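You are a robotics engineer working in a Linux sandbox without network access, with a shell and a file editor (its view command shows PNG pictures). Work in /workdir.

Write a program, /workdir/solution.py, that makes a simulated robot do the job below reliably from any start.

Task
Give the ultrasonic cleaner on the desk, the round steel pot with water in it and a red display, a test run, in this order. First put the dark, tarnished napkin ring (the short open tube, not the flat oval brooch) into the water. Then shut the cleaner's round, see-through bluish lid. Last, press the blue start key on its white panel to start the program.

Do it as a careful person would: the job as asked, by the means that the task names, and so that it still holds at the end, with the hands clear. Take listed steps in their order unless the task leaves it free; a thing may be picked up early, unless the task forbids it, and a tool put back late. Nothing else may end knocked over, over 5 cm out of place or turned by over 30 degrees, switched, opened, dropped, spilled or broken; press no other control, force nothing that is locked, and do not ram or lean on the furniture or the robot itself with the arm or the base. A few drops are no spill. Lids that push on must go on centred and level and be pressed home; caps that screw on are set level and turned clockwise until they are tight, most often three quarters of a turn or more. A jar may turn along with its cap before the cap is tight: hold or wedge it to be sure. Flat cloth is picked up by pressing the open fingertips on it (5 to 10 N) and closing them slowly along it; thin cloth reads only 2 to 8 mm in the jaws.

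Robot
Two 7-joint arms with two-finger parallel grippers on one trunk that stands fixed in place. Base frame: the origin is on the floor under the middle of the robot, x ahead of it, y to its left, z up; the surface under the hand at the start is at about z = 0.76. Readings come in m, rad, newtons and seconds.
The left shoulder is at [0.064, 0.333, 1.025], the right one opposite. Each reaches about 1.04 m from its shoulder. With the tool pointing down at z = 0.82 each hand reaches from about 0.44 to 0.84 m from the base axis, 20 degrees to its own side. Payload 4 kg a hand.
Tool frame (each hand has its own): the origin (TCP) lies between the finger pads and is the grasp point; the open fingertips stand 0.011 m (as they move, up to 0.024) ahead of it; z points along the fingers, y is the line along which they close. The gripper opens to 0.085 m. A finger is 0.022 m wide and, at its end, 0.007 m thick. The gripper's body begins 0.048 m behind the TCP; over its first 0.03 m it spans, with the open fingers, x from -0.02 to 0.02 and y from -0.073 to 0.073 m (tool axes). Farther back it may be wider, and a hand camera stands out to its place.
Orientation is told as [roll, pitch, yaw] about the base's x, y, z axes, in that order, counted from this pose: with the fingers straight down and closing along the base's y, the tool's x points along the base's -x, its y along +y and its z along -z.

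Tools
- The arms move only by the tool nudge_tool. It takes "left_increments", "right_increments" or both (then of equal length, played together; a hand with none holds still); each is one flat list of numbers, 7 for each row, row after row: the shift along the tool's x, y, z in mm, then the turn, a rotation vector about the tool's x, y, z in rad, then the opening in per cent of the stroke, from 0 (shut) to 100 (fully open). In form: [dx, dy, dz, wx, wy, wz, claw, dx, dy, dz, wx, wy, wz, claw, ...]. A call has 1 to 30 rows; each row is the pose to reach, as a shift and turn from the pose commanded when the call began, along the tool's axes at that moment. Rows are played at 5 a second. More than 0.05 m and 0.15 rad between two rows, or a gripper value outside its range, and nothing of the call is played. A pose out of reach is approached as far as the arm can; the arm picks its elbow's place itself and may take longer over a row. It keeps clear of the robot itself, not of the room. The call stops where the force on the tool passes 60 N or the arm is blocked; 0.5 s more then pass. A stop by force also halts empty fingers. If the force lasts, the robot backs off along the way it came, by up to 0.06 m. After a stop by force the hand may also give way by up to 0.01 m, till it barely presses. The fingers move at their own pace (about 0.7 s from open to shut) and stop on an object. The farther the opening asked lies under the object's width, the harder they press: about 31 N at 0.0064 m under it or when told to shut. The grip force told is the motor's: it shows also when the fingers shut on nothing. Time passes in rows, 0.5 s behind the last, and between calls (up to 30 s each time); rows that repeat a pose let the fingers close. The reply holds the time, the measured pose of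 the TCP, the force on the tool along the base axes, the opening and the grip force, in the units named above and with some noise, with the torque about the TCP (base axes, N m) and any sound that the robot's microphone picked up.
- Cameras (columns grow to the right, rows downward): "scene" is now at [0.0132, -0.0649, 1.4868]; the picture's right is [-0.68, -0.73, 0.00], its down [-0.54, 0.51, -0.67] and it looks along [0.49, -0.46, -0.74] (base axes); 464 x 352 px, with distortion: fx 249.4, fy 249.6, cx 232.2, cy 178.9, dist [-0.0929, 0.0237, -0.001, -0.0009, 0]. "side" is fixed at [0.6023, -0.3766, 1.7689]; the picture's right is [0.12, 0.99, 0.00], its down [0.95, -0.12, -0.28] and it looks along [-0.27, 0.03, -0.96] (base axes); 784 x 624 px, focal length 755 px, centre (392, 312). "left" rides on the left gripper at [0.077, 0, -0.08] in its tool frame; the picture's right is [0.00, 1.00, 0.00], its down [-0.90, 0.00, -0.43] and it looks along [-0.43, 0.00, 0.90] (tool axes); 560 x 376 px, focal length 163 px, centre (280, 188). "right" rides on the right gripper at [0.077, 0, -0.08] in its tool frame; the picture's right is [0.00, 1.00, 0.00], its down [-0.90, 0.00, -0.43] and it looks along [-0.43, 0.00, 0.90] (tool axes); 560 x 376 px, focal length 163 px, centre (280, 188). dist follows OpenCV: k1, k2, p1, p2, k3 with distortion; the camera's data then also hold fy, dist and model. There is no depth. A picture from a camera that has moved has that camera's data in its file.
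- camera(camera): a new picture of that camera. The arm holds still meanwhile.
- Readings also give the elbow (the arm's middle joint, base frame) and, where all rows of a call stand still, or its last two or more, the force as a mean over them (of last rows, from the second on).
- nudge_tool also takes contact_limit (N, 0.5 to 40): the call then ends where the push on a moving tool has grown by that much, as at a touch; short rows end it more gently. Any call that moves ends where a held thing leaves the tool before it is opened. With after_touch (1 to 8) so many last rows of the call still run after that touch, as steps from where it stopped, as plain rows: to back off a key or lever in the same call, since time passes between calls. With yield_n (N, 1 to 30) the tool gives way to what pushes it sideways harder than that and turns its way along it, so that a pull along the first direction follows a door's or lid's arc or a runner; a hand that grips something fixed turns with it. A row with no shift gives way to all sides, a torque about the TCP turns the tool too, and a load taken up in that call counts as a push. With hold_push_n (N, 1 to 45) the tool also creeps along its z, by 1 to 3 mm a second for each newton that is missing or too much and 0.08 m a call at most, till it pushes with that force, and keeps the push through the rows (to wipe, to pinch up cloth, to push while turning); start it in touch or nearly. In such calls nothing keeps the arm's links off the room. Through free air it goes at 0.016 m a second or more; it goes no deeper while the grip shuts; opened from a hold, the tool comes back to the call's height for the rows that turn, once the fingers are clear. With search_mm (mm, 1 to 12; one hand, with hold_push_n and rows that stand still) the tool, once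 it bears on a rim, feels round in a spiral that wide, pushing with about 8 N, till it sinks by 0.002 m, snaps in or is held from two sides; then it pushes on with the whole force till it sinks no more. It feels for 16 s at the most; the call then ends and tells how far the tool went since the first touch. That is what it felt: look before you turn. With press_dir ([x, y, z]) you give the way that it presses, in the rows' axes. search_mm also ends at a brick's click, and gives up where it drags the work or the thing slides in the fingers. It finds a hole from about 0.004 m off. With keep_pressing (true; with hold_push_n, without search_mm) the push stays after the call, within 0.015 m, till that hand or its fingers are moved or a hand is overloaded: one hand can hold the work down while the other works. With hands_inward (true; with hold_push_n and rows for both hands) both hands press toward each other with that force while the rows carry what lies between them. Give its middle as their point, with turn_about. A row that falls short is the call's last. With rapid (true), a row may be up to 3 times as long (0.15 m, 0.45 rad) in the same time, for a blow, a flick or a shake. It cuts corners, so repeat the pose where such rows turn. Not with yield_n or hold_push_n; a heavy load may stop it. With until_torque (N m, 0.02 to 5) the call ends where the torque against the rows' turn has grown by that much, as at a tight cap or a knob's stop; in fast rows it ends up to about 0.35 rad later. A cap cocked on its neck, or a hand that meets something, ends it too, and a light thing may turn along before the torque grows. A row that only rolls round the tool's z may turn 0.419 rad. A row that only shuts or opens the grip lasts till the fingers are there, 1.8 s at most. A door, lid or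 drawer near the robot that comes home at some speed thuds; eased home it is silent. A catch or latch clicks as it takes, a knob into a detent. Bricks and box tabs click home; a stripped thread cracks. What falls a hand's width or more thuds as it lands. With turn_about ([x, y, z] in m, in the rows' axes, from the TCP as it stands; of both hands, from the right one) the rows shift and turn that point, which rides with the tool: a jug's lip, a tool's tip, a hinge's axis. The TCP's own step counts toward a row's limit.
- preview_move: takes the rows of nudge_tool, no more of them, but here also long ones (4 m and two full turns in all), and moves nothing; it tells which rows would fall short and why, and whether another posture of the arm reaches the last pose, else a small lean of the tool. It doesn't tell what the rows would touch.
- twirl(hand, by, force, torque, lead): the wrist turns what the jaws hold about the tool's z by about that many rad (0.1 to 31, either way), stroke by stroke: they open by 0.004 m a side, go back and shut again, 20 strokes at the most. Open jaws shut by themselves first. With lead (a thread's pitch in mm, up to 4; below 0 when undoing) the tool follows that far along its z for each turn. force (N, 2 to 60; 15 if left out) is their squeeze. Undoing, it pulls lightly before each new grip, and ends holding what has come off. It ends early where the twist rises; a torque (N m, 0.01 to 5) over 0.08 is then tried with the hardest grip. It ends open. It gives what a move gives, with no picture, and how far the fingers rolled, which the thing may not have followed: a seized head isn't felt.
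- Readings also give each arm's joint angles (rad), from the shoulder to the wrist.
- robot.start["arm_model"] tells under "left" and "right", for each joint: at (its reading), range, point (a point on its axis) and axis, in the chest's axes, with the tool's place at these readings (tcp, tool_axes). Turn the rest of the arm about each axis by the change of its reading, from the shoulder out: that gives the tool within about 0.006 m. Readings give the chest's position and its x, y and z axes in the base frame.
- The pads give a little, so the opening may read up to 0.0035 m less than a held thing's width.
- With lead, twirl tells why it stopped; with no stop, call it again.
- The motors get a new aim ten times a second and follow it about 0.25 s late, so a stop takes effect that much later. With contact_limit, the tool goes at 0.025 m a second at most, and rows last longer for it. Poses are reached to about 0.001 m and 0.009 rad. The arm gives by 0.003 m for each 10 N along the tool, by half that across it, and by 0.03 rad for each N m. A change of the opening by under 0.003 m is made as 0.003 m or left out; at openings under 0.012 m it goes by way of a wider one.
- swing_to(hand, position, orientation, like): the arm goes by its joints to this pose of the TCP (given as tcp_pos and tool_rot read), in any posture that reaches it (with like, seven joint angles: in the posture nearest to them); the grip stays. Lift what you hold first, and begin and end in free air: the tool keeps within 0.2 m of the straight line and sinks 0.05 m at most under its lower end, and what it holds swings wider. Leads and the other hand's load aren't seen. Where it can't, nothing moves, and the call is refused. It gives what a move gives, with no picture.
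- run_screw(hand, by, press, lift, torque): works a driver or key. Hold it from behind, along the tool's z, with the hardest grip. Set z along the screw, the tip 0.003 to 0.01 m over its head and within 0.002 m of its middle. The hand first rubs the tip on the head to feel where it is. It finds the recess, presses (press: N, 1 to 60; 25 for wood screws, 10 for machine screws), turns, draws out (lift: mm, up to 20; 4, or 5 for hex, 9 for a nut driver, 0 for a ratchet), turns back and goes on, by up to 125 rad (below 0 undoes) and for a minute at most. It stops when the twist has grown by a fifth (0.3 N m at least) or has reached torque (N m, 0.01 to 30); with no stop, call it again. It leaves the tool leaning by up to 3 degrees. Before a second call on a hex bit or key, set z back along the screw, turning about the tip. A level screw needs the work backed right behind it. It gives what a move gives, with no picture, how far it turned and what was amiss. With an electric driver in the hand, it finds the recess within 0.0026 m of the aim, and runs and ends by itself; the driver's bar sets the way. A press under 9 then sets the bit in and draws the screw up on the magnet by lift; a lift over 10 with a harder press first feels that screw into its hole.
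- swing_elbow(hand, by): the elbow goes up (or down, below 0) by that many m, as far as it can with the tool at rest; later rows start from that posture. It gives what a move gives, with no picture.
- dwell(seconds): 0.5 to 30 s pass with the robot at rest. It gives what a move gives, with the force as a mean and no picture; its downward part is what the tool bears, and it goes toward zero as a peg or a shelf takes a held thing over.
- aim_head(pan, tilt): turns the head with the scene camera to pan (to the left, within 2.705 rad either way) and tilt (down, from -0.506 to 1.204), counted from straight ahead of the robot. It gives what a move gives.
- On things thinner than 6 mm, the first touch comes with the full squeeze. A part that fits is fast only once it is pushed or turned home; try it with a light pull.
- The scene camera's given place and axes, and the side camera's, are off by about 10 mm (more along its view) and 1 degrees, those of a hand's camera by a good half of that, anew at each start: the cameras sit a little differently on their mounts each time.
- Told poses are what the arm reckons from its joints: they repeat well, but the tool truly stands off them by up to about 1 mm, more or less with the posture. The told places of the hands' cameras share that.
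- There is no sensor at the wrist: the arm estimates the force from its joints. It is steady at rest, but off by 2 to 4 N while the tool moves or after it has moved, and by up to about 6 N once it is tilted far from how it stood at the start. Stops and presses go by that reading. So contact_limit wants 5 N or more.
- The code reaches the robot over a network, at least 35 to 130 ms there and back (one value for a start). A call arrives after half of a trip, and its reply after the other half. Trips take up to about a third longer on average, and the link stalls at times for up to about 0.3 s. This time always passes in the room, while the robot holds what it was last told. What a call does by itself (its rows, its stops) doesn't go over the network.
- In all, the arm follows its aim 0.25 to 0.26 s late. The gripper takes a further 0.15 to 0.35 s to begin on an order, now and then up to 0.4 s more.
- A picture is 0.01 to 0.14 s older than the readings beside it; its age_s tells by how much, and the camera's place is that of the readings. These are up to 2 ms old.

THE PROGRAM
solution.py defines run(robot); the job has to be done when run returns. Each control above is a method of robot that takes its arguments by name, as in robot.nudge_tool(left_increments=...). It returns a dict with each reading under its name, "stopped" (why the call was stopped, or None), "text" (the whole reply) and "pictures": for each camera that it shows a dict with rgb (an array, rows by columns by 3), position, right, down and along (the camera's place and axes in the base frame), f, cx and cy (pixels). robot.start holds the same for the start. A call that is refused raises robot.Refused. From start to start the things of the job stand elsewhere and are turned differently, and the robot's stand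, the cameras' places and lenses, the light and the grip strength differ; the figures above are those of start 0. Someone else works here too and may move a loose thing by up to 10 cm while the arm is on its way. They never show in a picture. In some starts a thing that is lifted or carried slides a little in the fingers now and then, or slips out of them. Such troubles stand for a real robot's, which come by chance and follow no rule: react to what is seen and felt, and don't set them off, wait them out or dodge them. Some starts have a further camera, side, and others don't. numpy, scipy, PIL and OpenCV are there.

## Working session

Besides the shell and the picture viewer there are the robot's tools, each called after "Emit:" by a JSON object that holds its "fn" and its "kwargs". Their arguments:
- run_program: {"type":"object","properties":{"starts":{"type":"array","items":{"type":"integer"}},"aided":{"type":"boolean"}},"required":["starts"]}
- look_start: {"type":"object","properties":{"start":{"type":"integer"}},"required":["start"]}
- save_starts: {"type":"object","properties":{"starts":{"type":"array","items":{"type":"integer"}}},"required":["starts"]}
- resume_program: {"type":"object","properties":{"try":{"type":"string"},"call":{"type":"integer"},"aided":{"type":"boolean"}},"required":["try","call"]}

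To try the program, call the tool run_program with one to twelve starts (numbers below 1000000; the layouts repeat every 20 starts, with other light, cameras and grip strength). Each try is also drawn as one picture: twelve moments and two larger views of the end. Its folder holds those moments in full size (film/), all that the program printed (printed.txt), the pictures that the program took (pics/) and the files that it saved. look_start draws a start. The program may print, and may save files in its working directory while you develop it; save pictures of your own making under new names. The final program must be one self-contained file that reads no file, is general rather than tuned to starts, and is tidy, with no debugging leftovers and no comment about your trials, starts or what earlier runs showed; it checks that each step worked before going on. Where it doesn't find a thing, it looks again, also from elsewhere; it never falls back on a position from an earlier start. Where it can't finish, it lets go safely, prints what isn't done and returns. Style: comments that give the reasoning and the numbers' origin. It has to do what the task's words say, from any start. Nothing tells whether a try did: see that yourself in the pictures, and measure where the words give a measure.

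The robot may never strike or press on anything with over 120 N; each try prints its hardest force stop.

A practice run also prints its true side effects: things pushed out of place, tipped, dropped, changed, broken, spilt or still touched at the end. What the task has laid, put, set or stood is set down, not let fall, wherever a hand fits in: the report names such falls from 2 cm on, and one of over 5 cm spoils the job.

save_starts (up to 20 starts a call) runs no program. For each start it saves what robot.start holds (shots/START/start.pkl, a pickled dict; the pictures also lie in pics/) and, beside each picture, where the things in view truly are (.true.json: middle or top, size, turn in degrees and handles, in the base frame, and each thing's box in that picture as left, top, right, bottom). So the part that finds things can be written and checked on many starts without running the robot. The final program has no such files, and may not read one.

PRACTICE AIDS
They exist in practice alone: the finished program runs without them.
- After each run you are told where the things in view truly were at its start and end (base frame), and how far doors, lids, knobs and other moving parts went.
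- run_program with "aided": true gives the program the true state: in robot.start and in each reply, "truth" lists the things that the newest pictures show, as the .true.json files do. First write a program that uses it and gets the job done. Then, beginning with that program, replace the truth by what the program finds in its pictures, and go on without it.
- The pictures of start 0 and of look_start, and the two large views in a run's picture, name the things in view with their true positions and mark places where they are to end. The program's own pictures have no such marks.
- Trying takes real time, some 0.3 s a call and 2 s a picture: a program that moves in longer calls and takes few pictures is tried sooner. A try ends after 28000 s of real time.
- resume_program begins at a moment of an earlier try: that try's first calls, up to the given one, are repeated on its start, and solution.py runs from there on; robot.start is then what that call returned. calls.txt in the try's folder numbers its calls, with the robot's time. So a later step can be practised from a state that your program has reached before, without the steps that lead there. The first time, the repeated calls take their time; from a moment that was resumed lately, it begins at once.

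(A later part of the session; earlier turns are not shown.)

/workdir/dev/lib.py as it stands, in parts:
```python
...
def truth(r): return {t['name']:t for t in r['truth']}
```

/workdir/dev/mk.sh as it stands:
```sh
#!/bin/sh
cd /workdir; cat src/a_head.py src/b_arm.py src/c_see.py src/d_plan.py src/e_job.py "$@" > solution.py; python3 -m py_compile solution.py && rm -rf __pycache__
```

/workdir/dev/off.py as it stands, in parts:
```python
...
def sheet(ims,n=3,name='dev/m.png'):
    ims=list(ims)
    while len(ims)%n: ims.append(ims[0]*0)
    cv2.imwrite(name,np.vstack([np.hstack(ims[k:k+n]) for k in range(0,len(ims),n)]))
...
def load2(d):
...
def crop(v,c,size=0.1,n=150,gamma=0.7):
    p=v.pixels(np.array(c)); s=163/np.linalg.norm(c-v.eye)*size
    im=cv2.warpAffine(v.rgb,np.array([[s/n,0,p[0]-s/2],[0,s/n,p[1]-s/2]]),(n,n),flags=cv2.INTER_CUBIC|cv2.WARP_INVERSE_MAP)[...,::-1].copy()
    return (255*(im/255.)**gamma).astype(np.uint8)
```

```bash
cd /workdir && sed -n 800,1126p solution.py; cat dev/spy.py dev/x2.py dev/x4.py
```

```text
    shifts = [np.zeros(3)] + [size * heading(way) for size in (0.008, 0.015) for way in np.arange(12) * np.pi / 6]
    options = []
    for twist, shift in itertools.product(TWISTS, shifts):
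        pos = floor + shift + 0.03 * UP
        for _ in range(3):      # the lean that reach asks for moves the TCP, and that the lean
            axes = arm.posed(pos + 0.002 * UP, twist)
            pos = floor + shift - axes @ held + RING_OUT * np.sin(lean_of(axes)) * UP
        turning = abs(twist - arm.twist(arm.pos, arm.axes))
        options.append((10 * np.linalg.norm(shift) + lean_of(axes) + 0.05 * turning, pos, axes))
    return cheapest(arm, options, RELEASE_OPENING, cleaner, bottle, "go into the pot")


def knob_pose(cleaner, angle, slant):
    """The hand on the knob with the lid at this angle. The jaws' line turns with the lid and
    stays square to the knob, which pivots between the pads, so the hand can stay nearly upright.
    `slant` lays the hand over along the hinge, for reach. The camera is on the panel's side."""
    out, hinge, off = (cleaner.axes @ lid_axes(angle)).T
    inward = np.cos(slant) * out + np.sin(slant) * hinge
    # Fingers 0.1 rad toward the back at first (more would touch the lid's edge), 0.45 at last.
    lift = np.pi / 2 - angle - (0.45 - 0.35 * angle / LID_OPEN)
    z = -np.cos(lift) * inward - np.sin(lift) * off
    x = np.sin(lift) * inward - np.cos(lift) * off
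    knob = cleaner.place(HINGE) + KNOB_OUT * out + KNOB_OFF * off
    return knob - 0.014 * z, np.column_stack([x, np.cross(z, x), z])    # pads 0.01 past its middle


def plan_lid(arms, cleaner):
    """The arm and the least slant with which the knob's whole arc is in reach."""
    for slant in sorted(np.radians(np.arange(-54, 55, 3)), key=abs):
        arc = [knob_pose(cleaner, angle, slant) for angle in np.linspace(0, cleaner.lid, 8)]
        for arm in sorted(arms, key=lambda one: one.stretch(*arc[-1])):
            if all(arm.reaches(*pose) and abs(arm.twist(*pose)) < TWIST_RANGE for pose in arc):
                return arm, slant
    raise Unfinished("the lid's knob is out of reach")


def plan_press(arm, cleaner, bottle):
    """The shut fingers on the key. They lean in from the front, so that the hand clears the pot
    and the camera sees the lamp; the lower edge of their tips does the pressing."""
    spot = cleaner.place(KEY + [0.003, 0.003, 0.0])     # a little off the middle, away from the pot
    options = []
    for swivel, lean, slant in itertools.product((0.0, -0.3, 0.3), (0.4, 0.55), (0.0, -0.2, 0.2, -0.4, 0.4)):
        axes = tool_axes(cleaner.pose[2] + swivel, -lean * cleaner.front + slant * cleaner.side)
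        pos = spot - axes @ [FINGER_HALF, 0.0, tip_ahead(0.0)]
        options.append((abs(swivel) + lean + abs(slant), pos, axes))
    return cheapest(arm, options, 0.0, cleaner, bottle, "press the start key", tips=False)


# ---------------------------------------------------------------- the job

INWARD, OUTWARD = -0.35, 0.7    # perches: the middle is free of the room, the flank of the other arm

# Lookouts, as the place looked at, the way from it to the hand (None: from above) and the twist.
# A camera's mount shows only when the hand turns about all its axes, hence six round the cleaner.
CLEANER_MIDDLE, DESK_MIDDLE = (0.05, 0.0, 0.08), (0.2, -0.12, 0.0)
ROUND_CLEANER = [(CLEANER_MIDDLE, way, twist)
                 for way, twist in ((None, 0.0), (0.8, 0.7), (-0.8, -0.5), (-1.6, -1.4), (0.0, 1.4), (1.6, -0.7))]
ROUND_DESK = [((front, side, 0.0), None, 0.0) for front, side in ((0.0, -0.3), (0.35, -0.35), (0.35, 0.1), (0.2, -0.12))]


class Job:
    """The three steps, and what is known of the desk."""

    def __init__(self, robot):
        self.arms = [Arm(robot, hand) for hand in ("left", "right")]
        self.arm = self.idle = None     # one works while the other is parked
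        self.scout = None               # the one that looks round the desk
        self.cleaner = self.bottle = None
        self.taken_at = None            # the pose in which the ring in the hand was taken

    # ------------------------------------------------------------ looking

    def find_cleaner(self):
        """From above the robot's middle, near and far, and then to either side."""
        views = []
        for twist in (0.0, 1.4, -1.4):
            for lean in (0.15, 0.6):
                for arm in sorted(self.arms, key=lambda one: one.sign * one.pos[1]):
                    arm.perch(INWARD, twist, lean)
                    views.append(arm.look())
            self.cleaner, fit = spot_cleaner(views)
            if fit > 0.3:
                self.scout = plan_lid(self.arms, self.cleaner)[0]
                return self.use(self.scout)
        raise Unfinished("the cleaner was not found")

    def park(self, arm):
        """On the perch that is farther from the wall."""
        arm.perch(max((INWARD, OUTWARD), key=lambda way: heading(arm.sign * way) @ self.cleaner.front))

    def use(self, arm):
        if arm is not self.arm:
            self.arm, self.idle = arm, next(one for one in self.arms if one is not arm)
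            self.park(self.idle)
        if not arm.calibrated:
            self.locate()

    def look_at(self, local, way=None, twist=0.0, away=0.22):
        """A picture of a place given from the cleaner. The hand stays before the pot's axis, well off
        the wall, and gives way toward the cleaner where its own shoulder or the other hand is near."""
        wished = np.array(local) + (0.0 if way is None else away * heading(way))
        wished[0] = max(wished[0], 0.03)
        other = np.array([self.idle.pos, wrist_of(self.idle.pos, self.idle.axes)])
        for standpoint in self.cleaner.place(np.linspace(wished, CLEANER_MIDDLE, 11)):
            pos, axes = self.arm.aimed(self.cleaner.place(local), standpoint, twist)
            own = np.array([pos, wrist_of(pos, axes)])
            apart = np.linalg.norm((other[:, None] - own)[..., :2], axis=-1).min()
            if self.arm.elbow_room(pos, axes) > 0 and self.cleaner.local(own)[1, 0] > -0.02 and apart > 0.27:
                break
        self.arm.travel(pos, axes)
        return self.arm.look()

    def locate(self):
        """Brings the cleaner, its lid and the bottle up to date; three sides do once the mount is known."""
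        for count in (3 if self.arm.calibrated else 6, 6, 6):
            views = [self.look_at(*lookout) for lookout in ROUND_CLEANER[:count]]
            cleaner, fit = spot_cleaner(views)
            if fit > 0.25:
                self.cleaner, self.bottle, agreeing = fit_cleaner(views, spot_lid(views, cleaner), spot_bottle(views))
                if agreeing >= 1.5 * count:     # half of the three landmarks in each picture
                    self.arm.calibrated = True
                    return
        raise Unfinished("the cleaner could not be made out closely")

    def scouted(self, *lookout):
        """Always by the same camera, so that a picture can be held against its earlier ones."""
        self.use(self.scout)
        return self.look_at(*lookout)

    # ------------------------------------------------------------ the ring

    def nearer_arm(self, ring):
        """The one with the shorter longest reach, to ring and pot; reaching across counts extra."""
        def effort(arm):
            reach = max(np.linalg.norm((place - arm.shoulder)[:2]) for place in (ring.middle, self.cleaner.foot))
            return reach + 0.5 * max(0.0, -arm.sign * ring.middle[1] - 0.05)

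        return min(self.arms, key=effort)

    def take_ring(self, overview):
        """Searches from one lookout after the other till the ring is in the hand. Gives the ring as
        it was found, and its foot in the tool's axes."""
        further = (self.scouted(*lookout) for lookout in 2 * (ROUND_CLEANER + ROUND_DESK))
        for view in itertools.chain([overview], further):
            for guesses in spot_rings(view, self.cleaner):
                self.use(self.nearer_arm(guesses[0]))
                place, disturbed = self.cleaner.local(guesses[0].middle), is_new(view, guesses[0])
                views = [self.look_at(place, way, 0.0, 0.12) for way in (0.9, -0.9, None)]
                ring, fit = fit_ring(views, guesses, view.eye) if disturbed else move_ring(views, guesses[0])
                if fit > (FAIR_FIT if disturbed else GOOD_FIT):
                    held = self.pick(ring, clutter(views[-1], ring.middle, 0.07))
                    if held is not None:
                        return ring, held
                    break       # it has been moved, so this picture is out of date
        raise Unfinished("the napkin ring was not found in a place where the hand can take it")

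    def pick(self, ring, clutter):
        """Gives the ring's foot in the tool's axes, or None if it is not in the hand."""
        arm = self.arm
        try:
            if ring.lying:
                pos, axes = plan_ends_grip(arm, ring, self.cleaner, self.bottle)
            else:
                pos, axes = plan_wall_grip(arm, ring, self.cleaner, self.bottle, clutter)
        except Unfinished:
            return None
        # The curved 0.0035 m wall reads 0.006 to 0.009 between flat pads.
        opening, width, way_out = (ENDS_OPENING, RING_HEIGHT, UP) if ring.lying else (WALL_OPENING, 0.008, ring.axis)
        arm.grip(opening)
        if not arm.over(pos, axes) or not arm.cross(pos + 0.09 * UP, axes):
            return None
        # A last look from close by: it may have been moved meanwhile.
        seen, fit = move_ring([arm.look()], ring)
        if fit < (FAIR_FIT if ring.lying else GOOD_FIT) or np.linalg.norm(seen.middle - ring.middle) > 0.008:
            return None
        pos = pos + seen.middle - ring.middle
        arm.go(pos + 0.035 * way_out, axes, step=0.02)
        arm.go(pos, axes, step=0.005, contact_limit=7)
        if np.linalg.norm(arm.pos - pos) < 0.008:       # more would leave less than half of the hold
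            arm.grip(0.0)
            if abs(arm.opening - width) < 0.005:
                self.taken_at = arm.pos, arm.axes
                held = (seen.foot - arm.pos) @ arm.axes
                arm.go(arm.pos + 0.02 * way_out, step=0.01)
                return held
        self.release(opening, way_out)
        return None

    def carry(self, pos, axes):
        """To above this pose, just over the rim and the bottle, or over the lid if that is in the
        way. Tells whether the ring has come along."""
        arm = self.arm
        for z in (DESK + RIM_TOP + 0.065, TRAVEL):      # the ring hangs up to 0.05 under the TCP
            end = at_height(pos, z), arm.within_reach(at_height(pos, z), axes)
            if clearance(arm.line((at_height(arm.pos, z), arm.axes), end), 0.01, self.cleaner, self.bottle) > 0.02:
                break
        arm.rise(z)
        return arm.holding() and arm.cross(*end, hop=0.12) and arm.holding()

    def lower(self, pos, axes):
        """Down till the ring bears on something. Tells whether that is about at this pose: the touch
        is felt up to 10 mm late, or comes up to 16 mm early if the ring has slid in the fingers."""
        arm = self.arm
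        if not arm.go(pos + 0.02 * UP, axes, step=0.005, contact_limit=7)["stopped"]:
            arm.go(pos - 0.012 * UP, axes, step=0.002, contact_limit=5)
        return -0.010 < arm.pos[2] - pos[2] < 0.016

    def release(self, opening, way_out):
        self.arm.grip(opening)
        self.arm.go(self.arm.pos + 0.04 * way_out, step=0.01)

    def put_back(self):
        """Should the ring be in the hand, it goes back to where it was taken."""
        if self.arm.holding():
            self.carry(*self.taken_at)
            self.lower(*self.taken_at)
            self.release(self.arm.opening + 0.011, UP)

    def stand_up(self, overview):
        """On its side the ring would stick half out of the water, so it is first tipped onto its end."""
        arm = self.arm
        bareness = clutter(overview, self.cleaner.place(DESK_MIDDLE), 0.12)
        pos, axes = plan_stand_up(arm, self.cleaner, self.bottle, bareness)
        if self.carry(pos, tool_axes(side_and_lean(axes)[0], np.zeros(3))):
            if arm.cross(arm.pos, axes, hop=0.04) and self.lower(pos, axes):
                self.release(ENDS_OPENING, -axes[:, 2])     # the lower finger slides out from under it
        self.put_back()

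    def set_down(self, held):
        """Stands the ring on the tank's floor; it is let go only once that floor has been felt."""
        arm = self.arm
        for _ in range(3):
            pos, axes = plan_set_down(arm, held, self.cleaner, self.bottle)
            if self.carry(pos, axes):
                seen, _, agreeing = fit_cleaner([arm.look()], self.cleaner, None)
                if agreeing and np.linalg.norm(seen.foot - self.cleaner.foot) < 0.008 and self.lower(pos, axes):
                    self.release(RELEASE_OPENING, UP)
            if not arm.holding():
                return
            self.locate()
        raise Unfinished("the ring could not be lowered into the pot")

    def in_water(self):
        """An empty pot scores under 0.15, one with the ring over 0.6 from the best side."""
        return any(ring_in_water([self.look_at(TANK_FLOOR * UP, way, twist, 0.08)], self.cleaner) > 0.3
                   for way, twist in ((None, 0.0), (0.8, 0.7), (-0.8, -0.7)))

    def put_ring_in_water(self):
        """A ring that slips out of the fingers on the way is looked for and taken anew."""
        for _ in range(12):
            overview = self.scouted(DESK_MIDDLE)
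            ring, held = self.take_ring(overview)
            if ring.lying:
                self.stand_up(overview)
            else:
                self.set_down(held)
                if self.in_water():
                    return
        raise Unfinished("the ring did not stay in the hand")

    # ------------------------------------------------------------ the lid and the key

    def lead_lid(self):
        """Left to itself the lid would fall from halfway, so it is led all the way by its knob."""
        arm, slant = plan_lid([self.arm], self.cleaner)
        pos, axes = knob_pose(self.cleaner, self.cleaner.lid, slant)
        before = pos - 0.06 * axes[:, 2]
        arm.grip(KNOB_WIDTH + 0.022)
        if not arm.over(before, axes) or arm.go(before, axes)["stopped"]:
            return
        if not arm.go(pos, axes, step=0.005, contact_limit=7)["stopped"]:
            arm.grip(KNOB_WIDTH - 0.002)        # a light grip, in which the knob can pivot
            # 4 degrees a row, then half of one to ease it home, and a little beyond as it lags by one.
            angles = np.radians([*np.arange(np.degrees(self.cleaner.lid) - 3, 8, -4), *np.arange(7, -1.6, -0.5)])
            arm.play([knob_pose(self.cleaner, angle, slant) for angle in angles])
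        self.release(KNOB_WIDTH + 0.022, -arm.axes[:, 2])

    def shut_lid(self):
        self.use(self.scout)
        self.locate()
        for _ in range(4):
            self.lead_lid()
            self.locate()
            if self.cleaner.lid == 0:
                return
        raise Unfinished("the lid could not be shut")

    def running(self):
        return lamp_glow(self.arm.look(), self.cleaner) > -0.2      # dark it reads about -1, lit +0.5

    def press_start(self):
        """A second press would stop the program again, so a harder one follows only while the lamp
        is dark. The aim allows for the key's 3 mm, the errors of sight and the arm's 0.3 mm a newton."""
        arm = self.arm
        for force in (8, 14, 24, 40):
            pos, axes = plan_press(arm, self.cleaner, self.bottle)
            above = pos + 0.012 * UP
            arm.grip(0.0)
            if (arm.over(pos, axes) and arm.cross(pos + 0.05 * UP, axes)
                    and not arm.go(above, axes, step=0.005, contact_limit=7)["stopped"]):
                if self.running():
                    return
                arm.go(pos - (0.008 + 0.0004 * force) * UP, axes, step=0.002, contact_limit=force)
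                arm.go(above, axes)
                if self.running():
                    return
            self.locate()
        raise Unfinished("the lamp did not light")

    def withdraw(self):
        if self.arm:
            self.put_back()
            self.park(self.arm)


def run(robot):
    job = Job(robot)
    left = [("find the cleaner", job.find_cleaner), ("put the ring into the water", job.put_ring_in_water),
            ("shut the lid", job.shut_lid), ("start the program", job.press_start)]
    try:
        while left:
            left[0][1]()
            left.pop(0)
        print("The ring is in the water, the lid is shut and the cleaner is running.")
    except (Unfinished, robot.Refused) as trouble:
        print(f"Stopped, as {trouble}. Not done: {', '.join(name for name, _ in left)}.")
    job.withdraw()


# ---- dev only
import pickle,inspect
np.set_printoptions(precision=1,suppress=True,linewidth=200)
SHOTS=[]; TRUTH={}; VERB=True
def TAGS(): return '/'.join(f.function for f in inspect.stack(0)[::-1] if f.function in Job.__dict__ or f.function.startswith('x_'))
def TAG(): return TAGS().split('/')[-1]
LOG=open('log.txt','w')
def log(*a): print(*a,file=LOG,flush=True)
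def both(*a): print(*a); log(*a)
_vi=View.__init__
def _init(s,pic,arm):
    SHOTS.append(dict(pic=pic,hand=arm.hand,tag=TAGS(),truth=dict(TRUTH),pos=arm.pos,axes=arm.axes,opening=arm.opening,mount=arm.mount.copy(),calibrated=arm.calibrated)); _vi(s,pic,arm)
View.__init__=_init
class Spy:
    def __init__(s,r): s.r=r; s.start=r.start; s.Refused=r.Refused; s.n=0; s.up(r.start)
    def up(s,r):
        for t in r.get('truth') or []: TRUTH[t['name']]=t
        return r
    def __getattr__(s,n):
        def f(**k):
            s.n+=1
            try: r=s.up(getattr(s.r,n)(**k))
            except s.Refused as e: both('   [%s] REFUSED'%TAGS(),n,str(e)[:100]); raise
            x=[l for l in r['text'].split('\n') if l.startswith('heard')]
            st=r.get('stopped') or ''
            if (st and 'as much as was asked' not in st) or (x and not ('click' in x[0] and TAG()=='press_start')): both('   #%d [%s]'%(s.n,TAGS()[-30:]),st[:70],x)
            elif st or x: log('   #%d [%s]'%(s.n,TAG()),'touch' if st else '',x)
            return r
        return f
def rs(r):
    t=TRUTH.get('napkin ring'); o='tilt %.0f'%np.degrees(np.arccos(min(r.axis[2],1)))
    if t: o+=' (true %.0f) err %s'%(t['tilt'],1e3*(r.middle-t['centre']))
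    else: o+=' at %s'%(1e3*r.middle)
    return o
def wrapf(name,fmt,owner=None):
    f=getattr(owner,name) if owner else globals()[name]
    def g(*a,**k):
        r=f(*a,**k)
        m=fmt(r,*a)
        if m: log('%d %s:'%(len(SHOTS)-1,name),m)
        return r
    if owner: setattr(owner,name,g)
    else: globals()[name]=g
wrapf('spot_rings',lambda r,v,c:' | '.join('%d %s new=%d'%(len(p),rs(p[0]),is_new(v,p[0])) for p in r) or 'none')
wrapf('fit_ring',lambda r,*a:'%.2f %s'%(r[1],rs(r[0])))
wrapf('move_ring',lambda r,*a:'%.2f %s'%(r[1],rs(r[0])) if TAG()=='pick' else None)
def ce(c):
    t=TRUTH.get('ultrasonic bath')
    return 'err %s %.1f'%(1e3*(c.foot[:2]-t['top'][:2]),np.degrees(wrap(c.pose[2]-np.radians(t['yaw']-90)))) if t else 'at %s'%(1e3*c.foot[:2])
wrapf('fit_cleaner',lambda r,v,c,b:'%d/%d lid %.0f shift %s %s'%(r[2],len(v),np.degrees(r[0].lid),1e3*(r[0].foot-c.foot)[:2],ce(r[0])))
wrapf('ring_in_water',lambda r,*a:'%.2f'%r)
wrapf('lamp_glow',lambda r,*a:'%.2f'%r)
wrapf('cheapest',lambda r,arm,o,op,c,b,p:'%s %s lean %.0f twist %.0f room %.1f loc %s'%(p,arm.hand,np.degrees(lean_of(r[1])),np.degrees(arm.twist(*r)),1e3*clearance(shaft(arm,*r),op,c,b,'key' not in p),1e3*c.local(r[0])))
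wrapf('lower',lambda r,j,p,a:'%s dz %.1f open %.1f'%(r,1e3*(j.arm.pos[2]-p[2]),1e3*j.arm.opening),Job)
wrapf('grip',lambda r,a,o:'%.0f -> %.1f'%(1e3*o,1e3*a.opening) if o<0.017 else None,Arm)
_run=run
def run(robot):
    try: _run(Spy(robot))
    finally: pickle.dump(SHOTS,open('shots.pkl','wb'))

# ---- dev only: drop the ring on purpose on its way, to practise the recovery
_carry=Job.carry; DROPS=[3]
def x_carry(self,pos,axes):
    arm=self.arm
    if 'set_down' in TAGS() and DROPS[0]>0:
        DROPS[0]-=1; r=np.random.RandomState(int(abs(arm.pos[0])*1e4))
        z=DESK+RIM_TOP+0.065; f=r.uniform(0,0.6); p=at_height(arm.pos+f*(pos-arm.pos),z)
        arm.rise(z); arm.cross(p,arm.posed(p,arm.twist(arm.pos,arm.axes),r.uniform(0.1,0.3)*heading(arm.outward(p)+r.uniform(-1.5,1.5))),0.12)
        arm.grip(0.02); arm.robot.dwell(seconds=1); arm.grip(0.0); log('== dropped at',1e3*self.cleaner.local(p)); return False
    return _carry(self,pos,axes)
Job.carry=x_carry

# ---- dev only: lay the ring on its side, then put it into the pot that way
_sd=Job.set_down; _su=Job.stand_up; N=[1,1]
def x_sd(self,held):
    arm=self.arm
    if not N[0]: return _sd(self,held)
    p=self.cleaner.place([0.27,-0.15,0.02]); ax=arm.posed(p,0.0,1.15*heading(arm.outward(p)-0.5*(arm.stretch(arm.pos,arm.axes)<0.6)*(-arm.sign)))
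    arm.rise(0.86)
    if not (arm.holding() and arm.cross(at_height(p,0.86),arm.posed(p,0.0),0.12) and arm.cross(arm.pos,ax,0.04)): return
    N[0]=0; arm.go(p,ax,step=0.004,contact_limit=6); arm.grip(0.025); arm.go(arm.pos-0.04*arm.axes[:,2],step=0.005)
def x_su(self,ov):
    arm=self.arm
    if not N[1]: return _su(self,ov)
    p=self.cleaner.place([0.005,0.005,TANK_FLOOR+RING_OUT]); ax=arm.posed(p+0.04*UP,0.4); pos=p-ENDS_AHEAD*ax[:,2]
    if self.carry(pos,ax): N[1]=0; self.lower(pos,ax); self.release(ENDS_OPENING,UP); print('lying in pot; in_water',self.in_water())
Job.set_down=x_sd; Job.stand_up=x_su
Job.shut_lid=Job.press_start=lambda s:None
```

```bash
cd /workdir && python3 - <<'E'
p='src/e_job.py'; s=open(p).read()
old="ROUND_DESK = [((front, side, 0.0), None, 0.0) for front, side in ((0.0, -0.3), (0.35, -0.35), (0.35, 0.1), (0.2, -0.12))]"
new="ROUND_DESK = [((front, side, 0.0), None, 0.0)\n              for front, side in ((0.0, -0.3), (0.35, -0.35), (0.35, 0.1), (0.2, -0.12))]"
assert old in s
open(p,'w').write(s.replace(old,new))
E
dev/mk.sh dev/spy.py dev/x4.py; wc -l solution.py
```

```text
1205 solution.py
```

Emit:
{"fn": "run_program", "kwargs": {"starts": [7,20,14], "aided": true}}

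```text
start 7: the program ran to its end; ended at 364 s after 212 calls; force stops 0; side effects: none; picture: runs/018_start7/film.png
truly, at the start (base frame, m): napkin ring middle [0.469, -0.108, 0.773], turned -35.0 degrees; ultrasonic bath top [0.46, -0.474, 0.825], turned 180.0 degrees; ultrasonic cleaner lid middle [0.46, -0.559, 0.954], turned to 105.0 degrees (shut 0.0, open 105.0); ultrasonic cleaner start key middle [0.428, -0.396, 0.823], slid to -0.0 (shut 0.0, open 0.003); silver cleaner cap middle [0.315, -0.394, 0.881], turned 180.0 degrees; silver cleaner bottle middle [0.315, -0.394, 0.823], turned 180.0 degrees; ultrasonic cleaner middle [0.46, -0.458, 0.823], turned 180.0 degrees; brooch middle [0.4, -0.274, 0.767], turned 90.0 degrees
truly, at the end (base frame, m): napkin ring middle [0.46, -0.489, 0.838], turned 137.0 degrees; ultrasonic bath top [0.46, -0.474, 0.825], turned 180.0 degrees; ultrasonic cleaner lid middle [0.46, -0.559, 0.954], turned to 105.0 degrees (shut 0.0, open 105.0); ultrasonic cleaner start key middle [0.428, -0.396, 0.823], slid to -0.0 (shut 0.0, open 0.003); silver cleaner cap middle [0.315, -0.394, 0.881], turned 180.0 degrees; brooch middle [0.4, -0.274, 0.767], turned 90.0 degrees; silver cleaner bottle middle [0.315, -0.394, 0.823], turned 180.0 degrees; ultrasonic cleaner middle [0.46, -0.458, 0.823], turned 180.0 degrees
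truly, parts that move: ultrasonic cleaner lid turns from 0 (shut) to 105 (open) degrees: 105 at the start, 105 to 105 on the way, 105 at the end; ultrasonic cleaner start key slides from 0 (shut) to 3 (open) mm: -0 at the start, -0 to -0 on the way, -0 at the end; telephone key erase slides from 0 (shut) to 3 (open) mm: -0 at the start, -0 to -0 on the way, -0 at the end; telephone key nine slides from 0 (shut) to 3 (open) mm: -0 at the start, -0 to -0 on the way, -0 at the end; telephone key six slides from 0 (shut) to 3 (open) mm: -0 at the start, -0 to -0 on the way, -0 at the end; telephone key zero slides from 0 (shut) to 3 (open) mm: -0 at the start, -0 to -0 on the way, -0 at the end; desk right side top drawer slides from 0 (shut) to 449 (open) mm: 0 at the start, 0 to 0 on the way, 0 at the end; telephone key eight slides from 0 (shut) to 3 (open) mm: -0 at the start, -0 to -0 on the way, -0 at the end
   [put_ring_in_water/x_sd] REFUSED swing_to it found no way there; nothing moved
   #61 [ring_in_water/in_water/look_at]  ['heard: thud']
lying in pot; in_water False
   #160 [ut_ring_in_water/x_su/stand_up] stopped (right hand): the held thing left the tool; the commanded pose ['heard: thud']
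   #181 [g_in_water/x_su/stand_up/carry] stopped (right hand): the held thing left the tool; the commanded pose ['heard: thud']
The ring is in the water, the lid is shut and the cleaner is running.

start 20: the program ran to its end; ended at 278 s after 152 calls; force stops 0; side effects: none; picture: runs/018_start20/film.png
truly, at the start (base frame, m): napkin ring middle [0.543, -0.248, 0.773], turned -71.0 degrees; ultrasonic bath top [0.46, -0.474, 0.825], turned 180.0 degrees; ultrasonic cleaner lid middle [0.46, -0.559, 0.954], turned to 105.0 degrees (shut 0.0, open 105.0); ultrasonic cleaner start key middle [0.428, -0.396, 0.823], slid to -0.0 (shut 0.0, open 0.003); silver cleaner cap middle [0.315, -0.394, 0.881], turned 180.0 degrees; silver cleaner bottle middle [0.315, -0.394, 0.823], turned 180.0 degrees; ultrasonic cleaner middle [0.46, -0.458, 0.823], turned 180.0 degrees
truly, at the end (base frame, m): napkin ring middle [0.448, -0.468, 0.838], turned 135.0 degrees; ultrasonic bath top [0.46, -0.474, 0.825], turned 180.0 degrees; ultrasonic cleaner lid middle [0.46, -0.559, 0.954], turned to 105.0 degrees (shut 0.0, open 105.0); ultrasonic cleaner start key middle [0.428, -0.396, 0.823], slid to -0.0 (shut 0.0, open 0.003); silver cleaner cap middle [0.315, -0.394, 0.881], turned 180.0 degrees; brooch middle [0.4, -0.274, 0.767], turned 90.0 degrees; silver cleaner bottle middle [0.315, -0.394, 0.823], turned 180.0 degrees; ultrasonic cleaner middle [0.46, -0.458, 0.823], turned 180.0 degrees
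truly, parts that move: ultrasonic cleaner lid turns from 0 (shut) to 105 (open) degrees: 105 at the start, 105 to 105 on the way, 105 at the end; ultrasonic cleaner start key slides from 0 (shut) to 3 (open) mm: -0 at the start, -0 to -0 on the way, -0 at the end; telephone key erase slides from 0 (shut) to 3 (open) mm: -0 at the start, -0 to -0 on the way, -0 at the end; telephone key nine slides from 0 (shut) to 3 (open) mm: -0 at the start, -0 to -0 on the way, -0 at the end; telephone key six slides from 0 (shut) to 3 (open) mm: -0 at the start, -0 to -0 on the way, -0 at the end; telephone key zero slides from 0 (shut) to 3 (open) mm: -0 at the start, -0 to -0 on the way, -0 at the end; desk right side top drawer slides from 0 (shut) to 449 (open) mm: 0 at the start, 0 to 0 on the way, 0 at the end; telephone key eight slides from 0 (shut) to 3 (open) mm: -0 at the start, -0 to -0 on the way, -0 at the end
   [put_ring_in_water/x_sd] REFUSED swing_to it found no way there; nothing moved
   #59 [ring_in_water/in_water/look_at]  ['heard: thud']
The ring is in the water, the lid is shut and the cleaner is running.

start 14: the program ran to its end; ended at 330 s after 174 calls; force stops 0; side effects: none; picture: runs/018_start14/film.png
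truly, at the start (base frame, m): napkin ring middle [0.549, 0.151, 0.773], turned -91.0 degrees; ultrasonic bath top [0.767, -0.045, 0.825], turned -135.0 degrees; ultrasonic cleaner lid middle [0.827, -0.105, 0.954], turned to 105.0 degrees (shut 0.0, open 105.0); ultrasonic cleaner start key middle [0.689, -0.013, 0.823], slid to -0.0 (shut 0.0, open 0.003); silver cleaner cap middle [0.607, -0.091, 0.881], turned -135.0 degrees
truly, at the end (base frame, m): napkin ring middle [0.775, -0.048, 0.838], turned 158.0 degrees; ultrasonic bath top [0.767, -0.045, 0.825], turned -135.0 degrees; ultrasonic cleaner lid middle [0.827, -0.105, 0.954], turned to 105.0 degrees (shut 0.0, open 105.0); ultrasonic cleaner start key middle [0.689, -0.013, 0.823], slid to -0.0 (shut 0.0, open 0.003); silver cleaner cap middle [0.607, -0.091, 0.881], turned -135.0 degrees; silver cleaner bottle middle [0.607, -0.091, 0.823], turned -135.0 degrees
truly, parts that move: ultrasonic cleaner lid turns from 0 (shut) to 105 (open) degrees: 105 at the start, 105 to 105 on the way, 105 at the end; ultrasonic cleaner start key slides from 0 (shut) to 3 (open) mm: -0 at the start, -0 to -0 on the way, -0 at the end; telephone key erase slides from 0 (shut) to 3 (open) mm: -0 at the start, -0 to -0 on the way, -0 at the end; telephone key nine slides from 0 (shut) to 3 (open) mm: -0 at the start, -0 to -0 on the way, -0 at the end; telephone key six slides from 0 (shut) to 3 (open) mm: -0 at the start, -0 to -0 on the way, -0 at the end; telephone key three slides from 0 (shut) to 3 (open) mm: -0 at the start, -0 to -0 on the way, -0 at the end; desk right side top drawer slides from 0 (shut) to 449 (open) mm: 0 at the start, 0 to 0 on the way, 0 at the end; telephone key five slides from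 0 (shut) to 3 (open) mm: -0 at the start, -0 to -0 on the way, -0 at the end
   #66 [put_ring_in_water/x_sd] stopped (left hand): the held thing left the tool; the commanded pose  []
The ring is in the water, the lid is shut and the cleaner is running.
```

```bash
cd /workdir && for s in 7 20 14; do echo == $s; cat runs/018_start$s/log.txt; done
```

```text
== 7
9 fit_cleaner: 16/6 lid 105 shift [ 7.9 -5.9] err [ 1.9 -0.5] 0.2
10 spot_rings: 1 tilt 0 (true 0) err [-0.7 -2.5 -0.5] new=0 | 2 tilt 0 (true 0) err [ -58.4 -550.8   -0.5] new=0
13 cheapest: take the ring right lean 0 twist -13 room 191.4 loc [348.5 -14.1  32.5]
14 move_ring: 0.73 tilt 0 (true 0) err [ 1.3 -0.  -0.5]
14 grip: 0 -> 7.2
   [put_ring_in_water/x_sd] REFUSED swing_to it found no way there; nothing moved
   #57 [x_sd] touch []
   #61 [ring_in_water/in_water/look_at]  ['heard: thud']
15 ring_in_water: -0.00
16 ring_in_water: 0.12
17 ring_in_water: 0.03
18 spot_rings: 1 tilt 0 (true 90) err [-25.7 -20.2  -8.5] new=0 | 2 tilt 0 (true 90) err [-360.4 -341.5   -8.5] new=0
25 spot_rings: none
26 spot_rings: none
27 spot_rings: 1 tilt 0 (true 90) err [-352.4 -341.5   -8.5] new=0 | 1 tilt 0 (true 90) err [-480.4 -362.2   -8.5] new=0
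34 spot_rings: 2 tilt 90 (true 90) err [ 2.3 -0.2  1. ] new=1 | 1 tilt 0 (true 90) err [-65.7 -20.6  -8.5] new=0
37 fit_ring: 0.65 tilt 90 (true 90) err [1.6 0.6 1. ]
37 cheapest: take the fallen ring right lean 6 twist 75 room 220.1 loc [ 168.3 -332.4   51.9]
38 move_ring: 0.83 tilt 90 (true 90) err [0.6 1.4 1. ]
38 grip: 0 -> 25.6
   #127 [lower] touch []
38 lower: True dz 1.7 open 24.8
39 ring_in_water: 0.07
40 ring_in_water: 0.10
41 ring_in_water: -0.00
42 spot_rings: 4 tilt 90 (true 90) err [-49.8 -57.9 -64. ] new=1 | 1 tilt 0 (true 90) err [313.3 143.8 -73.5] new=0
45 fit_ring: 0.69 tilt 88 (true 90) err [ 1.1 -0.8 -1.2]
45 cheapest: take the fallen ring right lean 0 twist 22 room 11.6 loc [  4.7   4.8 114.9]
46 move_ring: 0.76 tilt 88 (true 90) err [-0.2 -0.5 -1.2]
46 grip: 0 -> 24.8
46 cheapest: stand the ring up right lean 52 twist 27 room 127.9 loc [252.7 -19.3  41.9]
   #160 [ut_ring_in_water/x_su/stand_up] stopped (right hand): the held thing left the tool; the commanded pose ['heard: thud']
47 spot_rings: 4 tilt 90 (true 90) err [0.3 1.1 1. ] new=1 | 1 tilt 0 (true 90) err [120.3  25.8  -8.5] new=0
50 fit_ring: 0.42 tilt 90 (true 90) err [1.9 0.1 1. ]
50 cheapest: take the fallen ring right lean 0 twist -66 room 81.6 loc [ 122.9 -189.5   52.1]
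51 move_ring: 0.56 tilt 90 (true 90) err [ 1.9 -2.9  1. ]
51 grip: 0 -> 25.3
51 cheapest: stand the ring up right lean 52 twist -153 room 115.2 loc [252.5  11.   41.9]
   #181 [g_in_water/x_su/stand_up/carry] stopped (right hand): the held thing left the tool; the commanded pose ['heard: thud']
52 spot_rings: 4 tilt 0 (true 180) err [ 1.3 -2.2 -0.5] new=1 | 1 tilt 0 (true 180) err [245.3   6.8  -0.5] new=0
55 fit_ring: 0.57 tilt 0 (true 180) err [ 1.1 -0.4 -0.5]
55 cheapest: take the ring right lean 0 twist -76 room 25.7 loc [146.5 -81.6  32.5]
56 move_ring: 0.70 tilt 0 (true 180) err [ 0.4 -1.4 -0.5]
56 grip: 0 -> 7.2
56 cheapest: go into the pot right lean 0 twist 15 room 9.6 loc [ 4.2 -0.8 97.5]
57 fit_cleaner: 2/1 lid 105 shift [-0.7  1.2] err [1.2 0.7] 1.6
   #205 [lower] touch []
57 lower: True dz -0.0 open 7.2
58 ring_in_water: 0.61
== 20
9 fit_cleaner: 16/6 lid 105 shift [ 3.8 -4.6] err [ 1.5 -0.2] 1.2
10 spot_rings: 1 tilt 0 (true 0) err [ 1.4 -0.6 -0.5] new=0 | 2 tilt 0 (true 0) err [-106.1 -402.2   -0.5] new=0
13 cheapest: take the ring right lean 0 twist 46 room 104.9 loc [ 213.2 -102.    32.5]
14 move_ring: 0.72 tilt 0 (true 0) err [ 1.4 -1.9 -0.5]
14 grip: 0 -> 7.2
   [put_ring_in_water/x_sd] REFUSED swing_to it found no way there; nothing moved
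   #55 [x_sd] touch []
   #59 [ring_in_water/in_water/look_at]  ['heard: thud']
15 ring_in_water: 0.04
16 ring_in_water: 0.08
17 ring_in_water: 0.02
18 spot_rings: 1 tilt 0 (true 166) err [  9.    3.9 -13.5] new=1 | 2 tilt 0 (true 166) err [-276.1 -321.2  -13.5] new=0
21 fit_ring: 0.42 tilt 0 (true 166) err [  3.9  -2.  -13.5]
21 cheapest: take the ring right lean 0 twist -44 room 135.8 loc [ 125.  -245.    32.5]
22 move_ring: 0.48 tilt 0 (true 166) err [ -2.8   3.7 -13.5]
23 spot_rings: 1 tilt 0 (true 166) err [-474.9  -10.4  -13.5] new=0
27 spot_rings: 1 tilt 0 (true 166) err [-27.    7.9 -13.5] new=0
31 spot_rings: none
32 spot_rings: 4 tilt 90 (true 166) err [25.  21.6 -4. ] new=1
35 fit_ring: 0.72 tilt 90 (true 166) err [43.2  7.7 -4. ]
35 cheapest: take the fallen ring right lean 0 twist -89 room 187.5 loc [ 146.6 -297.9   52.1]
36 move_ring: 0.84 tilt 90 (true 166) err [43.9  4.  -4. ]
   #113 [pick] touch []
36 grip: 0 -> 0.0
37 spot_rings: 1 tilt 0 (true 180) err [ 3.   2.9 -8.5] new=0 | 1 tilt 0 (true 180) err [ -30.1 -305.1   -8.5] new=0
40 cheapest: take the ring right lean 0 twist -44 room 134.8 loc [ 126.9 -243.9   32.5]
41 move_ring: 0.72 tilt 0 (true 180) err [-5.   1.4 -8.5]
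41 grip: 0 -> 7.2
41 cheapest: go into the pot right lean 0 twist 75 room 10.8 loc [-2.6 -2.1 98.4]
42 fit_cleaner: 2/1 lid 105 shift [ 1.1 -1.1] err [ 2.6 -1.4] 1.7
   #143 [lower] touch []
42 lower: True dz -8.4 open 7.2
43 ring_in_water: 0.27
44 ring_in_water: 0.50
== 14
9 fit_cleaner: 17/6 lid 105 shift [ 0.5 -0.7] err [-0.1 -2.1] -1.4
10 spot_rings: 1 tilt 0 (true 0) err [ 1.3  5.7 -0.5] new=0 | 1 tilt 0 (true 0) err [148.7 421.4  -0.5] new=0
16 fit_cleaner: 16/6 lid 105 shift [0.9 3.2] err [0.  0.1] 0.2
19 cheapest: take the ring left lean 0 twist 17 room 104.7 loc [281.5  28.2  32.5]
20 move_ring: 0.72 tilt 0 (true 0) err [-1.4  0.1 -0.5]
20 grip: 0 -> 7.2
   #66 [put_ring_in_water/x_sd] stopped (left hand): the held thing left the tool; the commanded pose  []
21 ring_in_water: -0.02
22 ring_in_water: -0.01
23 ring_in_water: 0.04
24 spot_rings: 1 tilt 0 (true 0) err [ 7.4  0.7 -0.5] new=1 | 2 tilt 0 (true 0) err [ 432.  -211.5   -0.5] new=0
27 fit_ring: 0.62 tilt 0 (true 0) err [-0.4  1.  -0.5]
27 cheapest: take the ring left lean 0 twist 31 room 117.5 loc [ 260.1 -122.    32.5]
28 move_ring: 0.70 tilt 0 (true 0) err [-1.3  0.2 -0.5]
28 grip: 0 -> 0.0
29 spot_rings: 4 tilt 0 (true 0) err [ 6.6  4.  -0.5] new=1 | 2 tilt 0 (true 0) err [204.5 -43.9  -0.5] new=0
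32 fit_ring: 0.62 tilt 0 (true 0) err [ 0.3  0.2 -0.5]
32 cheapest: take the ring left lean 0 twist -17 room 211.8 loc [ 341.6 -180.5   32.5]
33 move_ring: 0.69 tilt 0 (true 0) err [-0.9 -1.5 -0.5]
33 grip: 0 -> 6.8
   #127 [x_sd] touch []
34 ring_in_water: 0.01
35 ring_in_water: 0.00
36 ring_in_water: 0.07
37 spot_rings: 4 tilt 0 (true 0) err [ 5.4  0.7 -0.5] new=1 | 1 tilt 0 (true 0) err [ 394.  -219.5   -0.5] new=0
40 fit_ring: 0.63 tilt 0 (true 0) err [ 1.1  0.7 -0.5]
40 cheapest: take the ring left lean 0 twist -2 room 146.8 loc [ 262.8 -180.1   32.5]
41 move_ring: 0.72 tilt 0 (true 0) err [-0.6 -0.6 -0.5]
41 grip: 0 -> 7.2
41 cheapest: go into the pot left lean 21 twist -60 room 10.8 loc [ -8.6 -11.9 108.9]
42 fit_cleaner: 1/1 lid 105 shift [-3.1  1.6] err [-3.1  1.7] -1.3
   #166 [lower] touch []
42 lower: True dz -0.2 open 7.2
43 ring_in_water: 0.99
```

```bash
cd /workdir && sed -n 1,80p dev/off.py
```

```text
import pickle,glob,time,sys
for f in 'a_head b_arm c_see d_plan'.split(): exec(open('src/%s.py'%f).read())
np.set_printoptions(precision=3,suppress=True,linewidth=200)
class FA:
    def __init__(s): s.mount=np.zeros(6); s.calibrated=False; s.views=[]
def load(d,mounts=None):
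    S=pickle.load(open(d+'/shots.pkl','rb')); arms={'left':FA(),'right':FA()}
    for h,a in arms.items():
        if mounts and (d,h) in mounts: a.mount=mounts[d,h]; a.calibrated=True
    V=[]
    for s in S:
        a=arms[s['hand']]; a.pos,a.axes,a.opening=s['pos'],s['axes'],s['opening']
        v=View(s["pic"],a); v.rgb=s["pic"]["rgb"]; v.tag=s['tag']; v.truth=s['truth']; v.hand=s['hand']; v.s=s; V.append(v)
    return V,arms
def tc(v):
    t=v.truth['ultrasonic bath']; return Cleaner(*t['top'][:2],np.radians(t['yaw']-90),np.radians(v.truth['ultrasonic cleaner lid']['now']))
def err(c,t): d=c.pose-t.pose; return np.array([d[0]*1e3,d[1]*1e3,np.degrees(wrap(d[2]))]).round(1)
def surveys(V):
    sv=[v for v in V if v.tag=='survey']; n=6 if len(sv)%6==0 else 5
    return [sv[k:k+n] for k in range(0,len(sv),n)]
def sheet(ims,n=3,name='dev/m.png'):
    ims=list(ims)
    while len(ims)%n: ims.append(ims[0]*0)
    cv2.imwrite(name,np.vstack([np.hstack(ims[k:k+n]) for k in range(0,len(ims),n)]))
def masked(v):
    im=v.rgb[...,::-1].copy(); m=np.isnan(v.tones[...,0]); im[m]=im[m]//2+np.array([0,0,100],np.uint8); return im
RUNS=sorted(glob.glob('runs/00[679]_*'))
def load2(d):
    S=pickle.load(open(d+'/shots.pkl','rb')); V=[]
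    last={}
    for s in S: last[s['hand']]=s['mount']
    arms={h:FA() for h in last}
    for s in S:
        a=arms[s['hand']]; a.mount=last[s['hand']]; a.calibrated=bool(a.mount.any()); a.pos,a.axes,a.opening=s['pos'],s['axes'],s['opening']
        v=View(s['pic'],a); a.views.append(v); v.rgb=s['pic']['rgb']; v.tag=s['tag']; v.truth=s['truth']; v.hand=s['hand']; v.s=s; V.append(v)
    return V
def crop(v,c,size=0.1,n=150,gamma=0.7):
    p=v.pixels(np.array(c)); s=163/np.linalg.norm(c-v.eye)*size
    im=cv2.warpAffine(v.rgb,np.array([[s/n,0,p[0]-s/2],[0,s/n,p[1]-s/2]]),(n,n),flags=cv2.INTER_CUBIC|cv2.WARP_INVERSE_MAP)[...,::-1].copy()
    return (255*(im/255.)**gamma).astype(np.uint8)
```

```bash
cd /workdir && cat > dev/t21.py <<'E'
exec(open('dev/off.py').read())
V=load2('runs/018_start20')
ims=[]
for k in [18,19,20,21,22,32,33,34,35,36,37,38,39,40,41]:
    t=V[k].truth['napkin ring']; print(k,t['centre'],t['tilt'])
    im=crop(V[k],np.array(t['centre']),0.2,260); cv2.putText(im,str(k),(3,15),0,0.5,(0,255,255)); ims.append(im)
sheet(ims,5)
E
python3 dev/t21.py
```

```text
18 [0.713, -0.329, 0.786] 166
19 [0.713, -0.329, 0.786] 166
20 [0.713, -0.329, 0.786] 166
21 [0.713, -0.329, 0.786] 166
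22 [0.713, -0.329, 0.786] 166
32 [0.713, -0.329, 0.786] 166
33 [0.713, -0.329, 0.786] 166
34 [0.713, -0.329, 0.786] 166
35 [0.713, -0.329, 0.786] 166
36 [0.713, -0.329, 0.786] 166
37 [0.715, -0.328, 0.781] 180
38 [0.715, -0.328, 0.781] 180
39 [0.715, -0.328, 0.781] 180
40 [0.715, -0.328, 0.781] 180
41 [0.715, -0.328, 0.781] 180
```

View /workdir/dev/m.png

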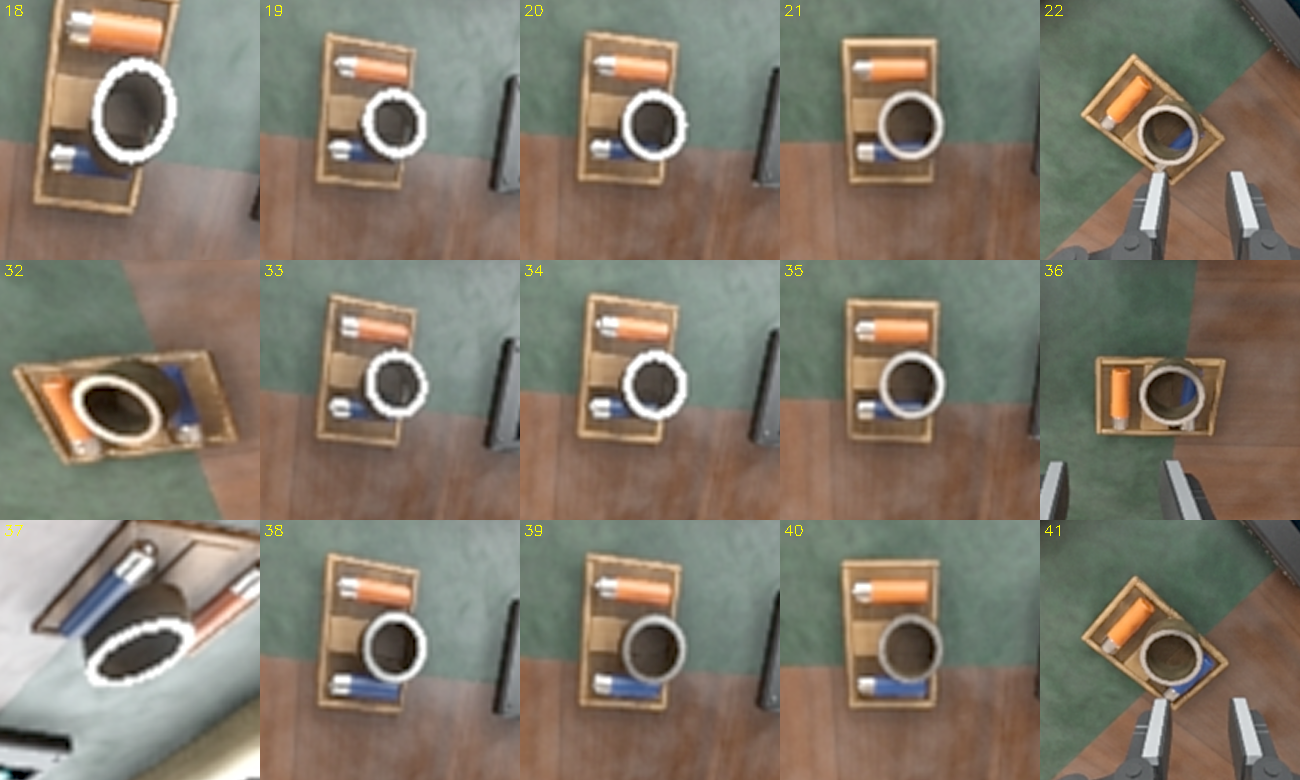

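```bash
cd /workdir && sed 's/N=\[1,1\]/N=[1,0]/' dev/x4.py > dev/x5.py && dev/mk.sh dev/spy.py dev/x5.py
```

```text
(no output)
```

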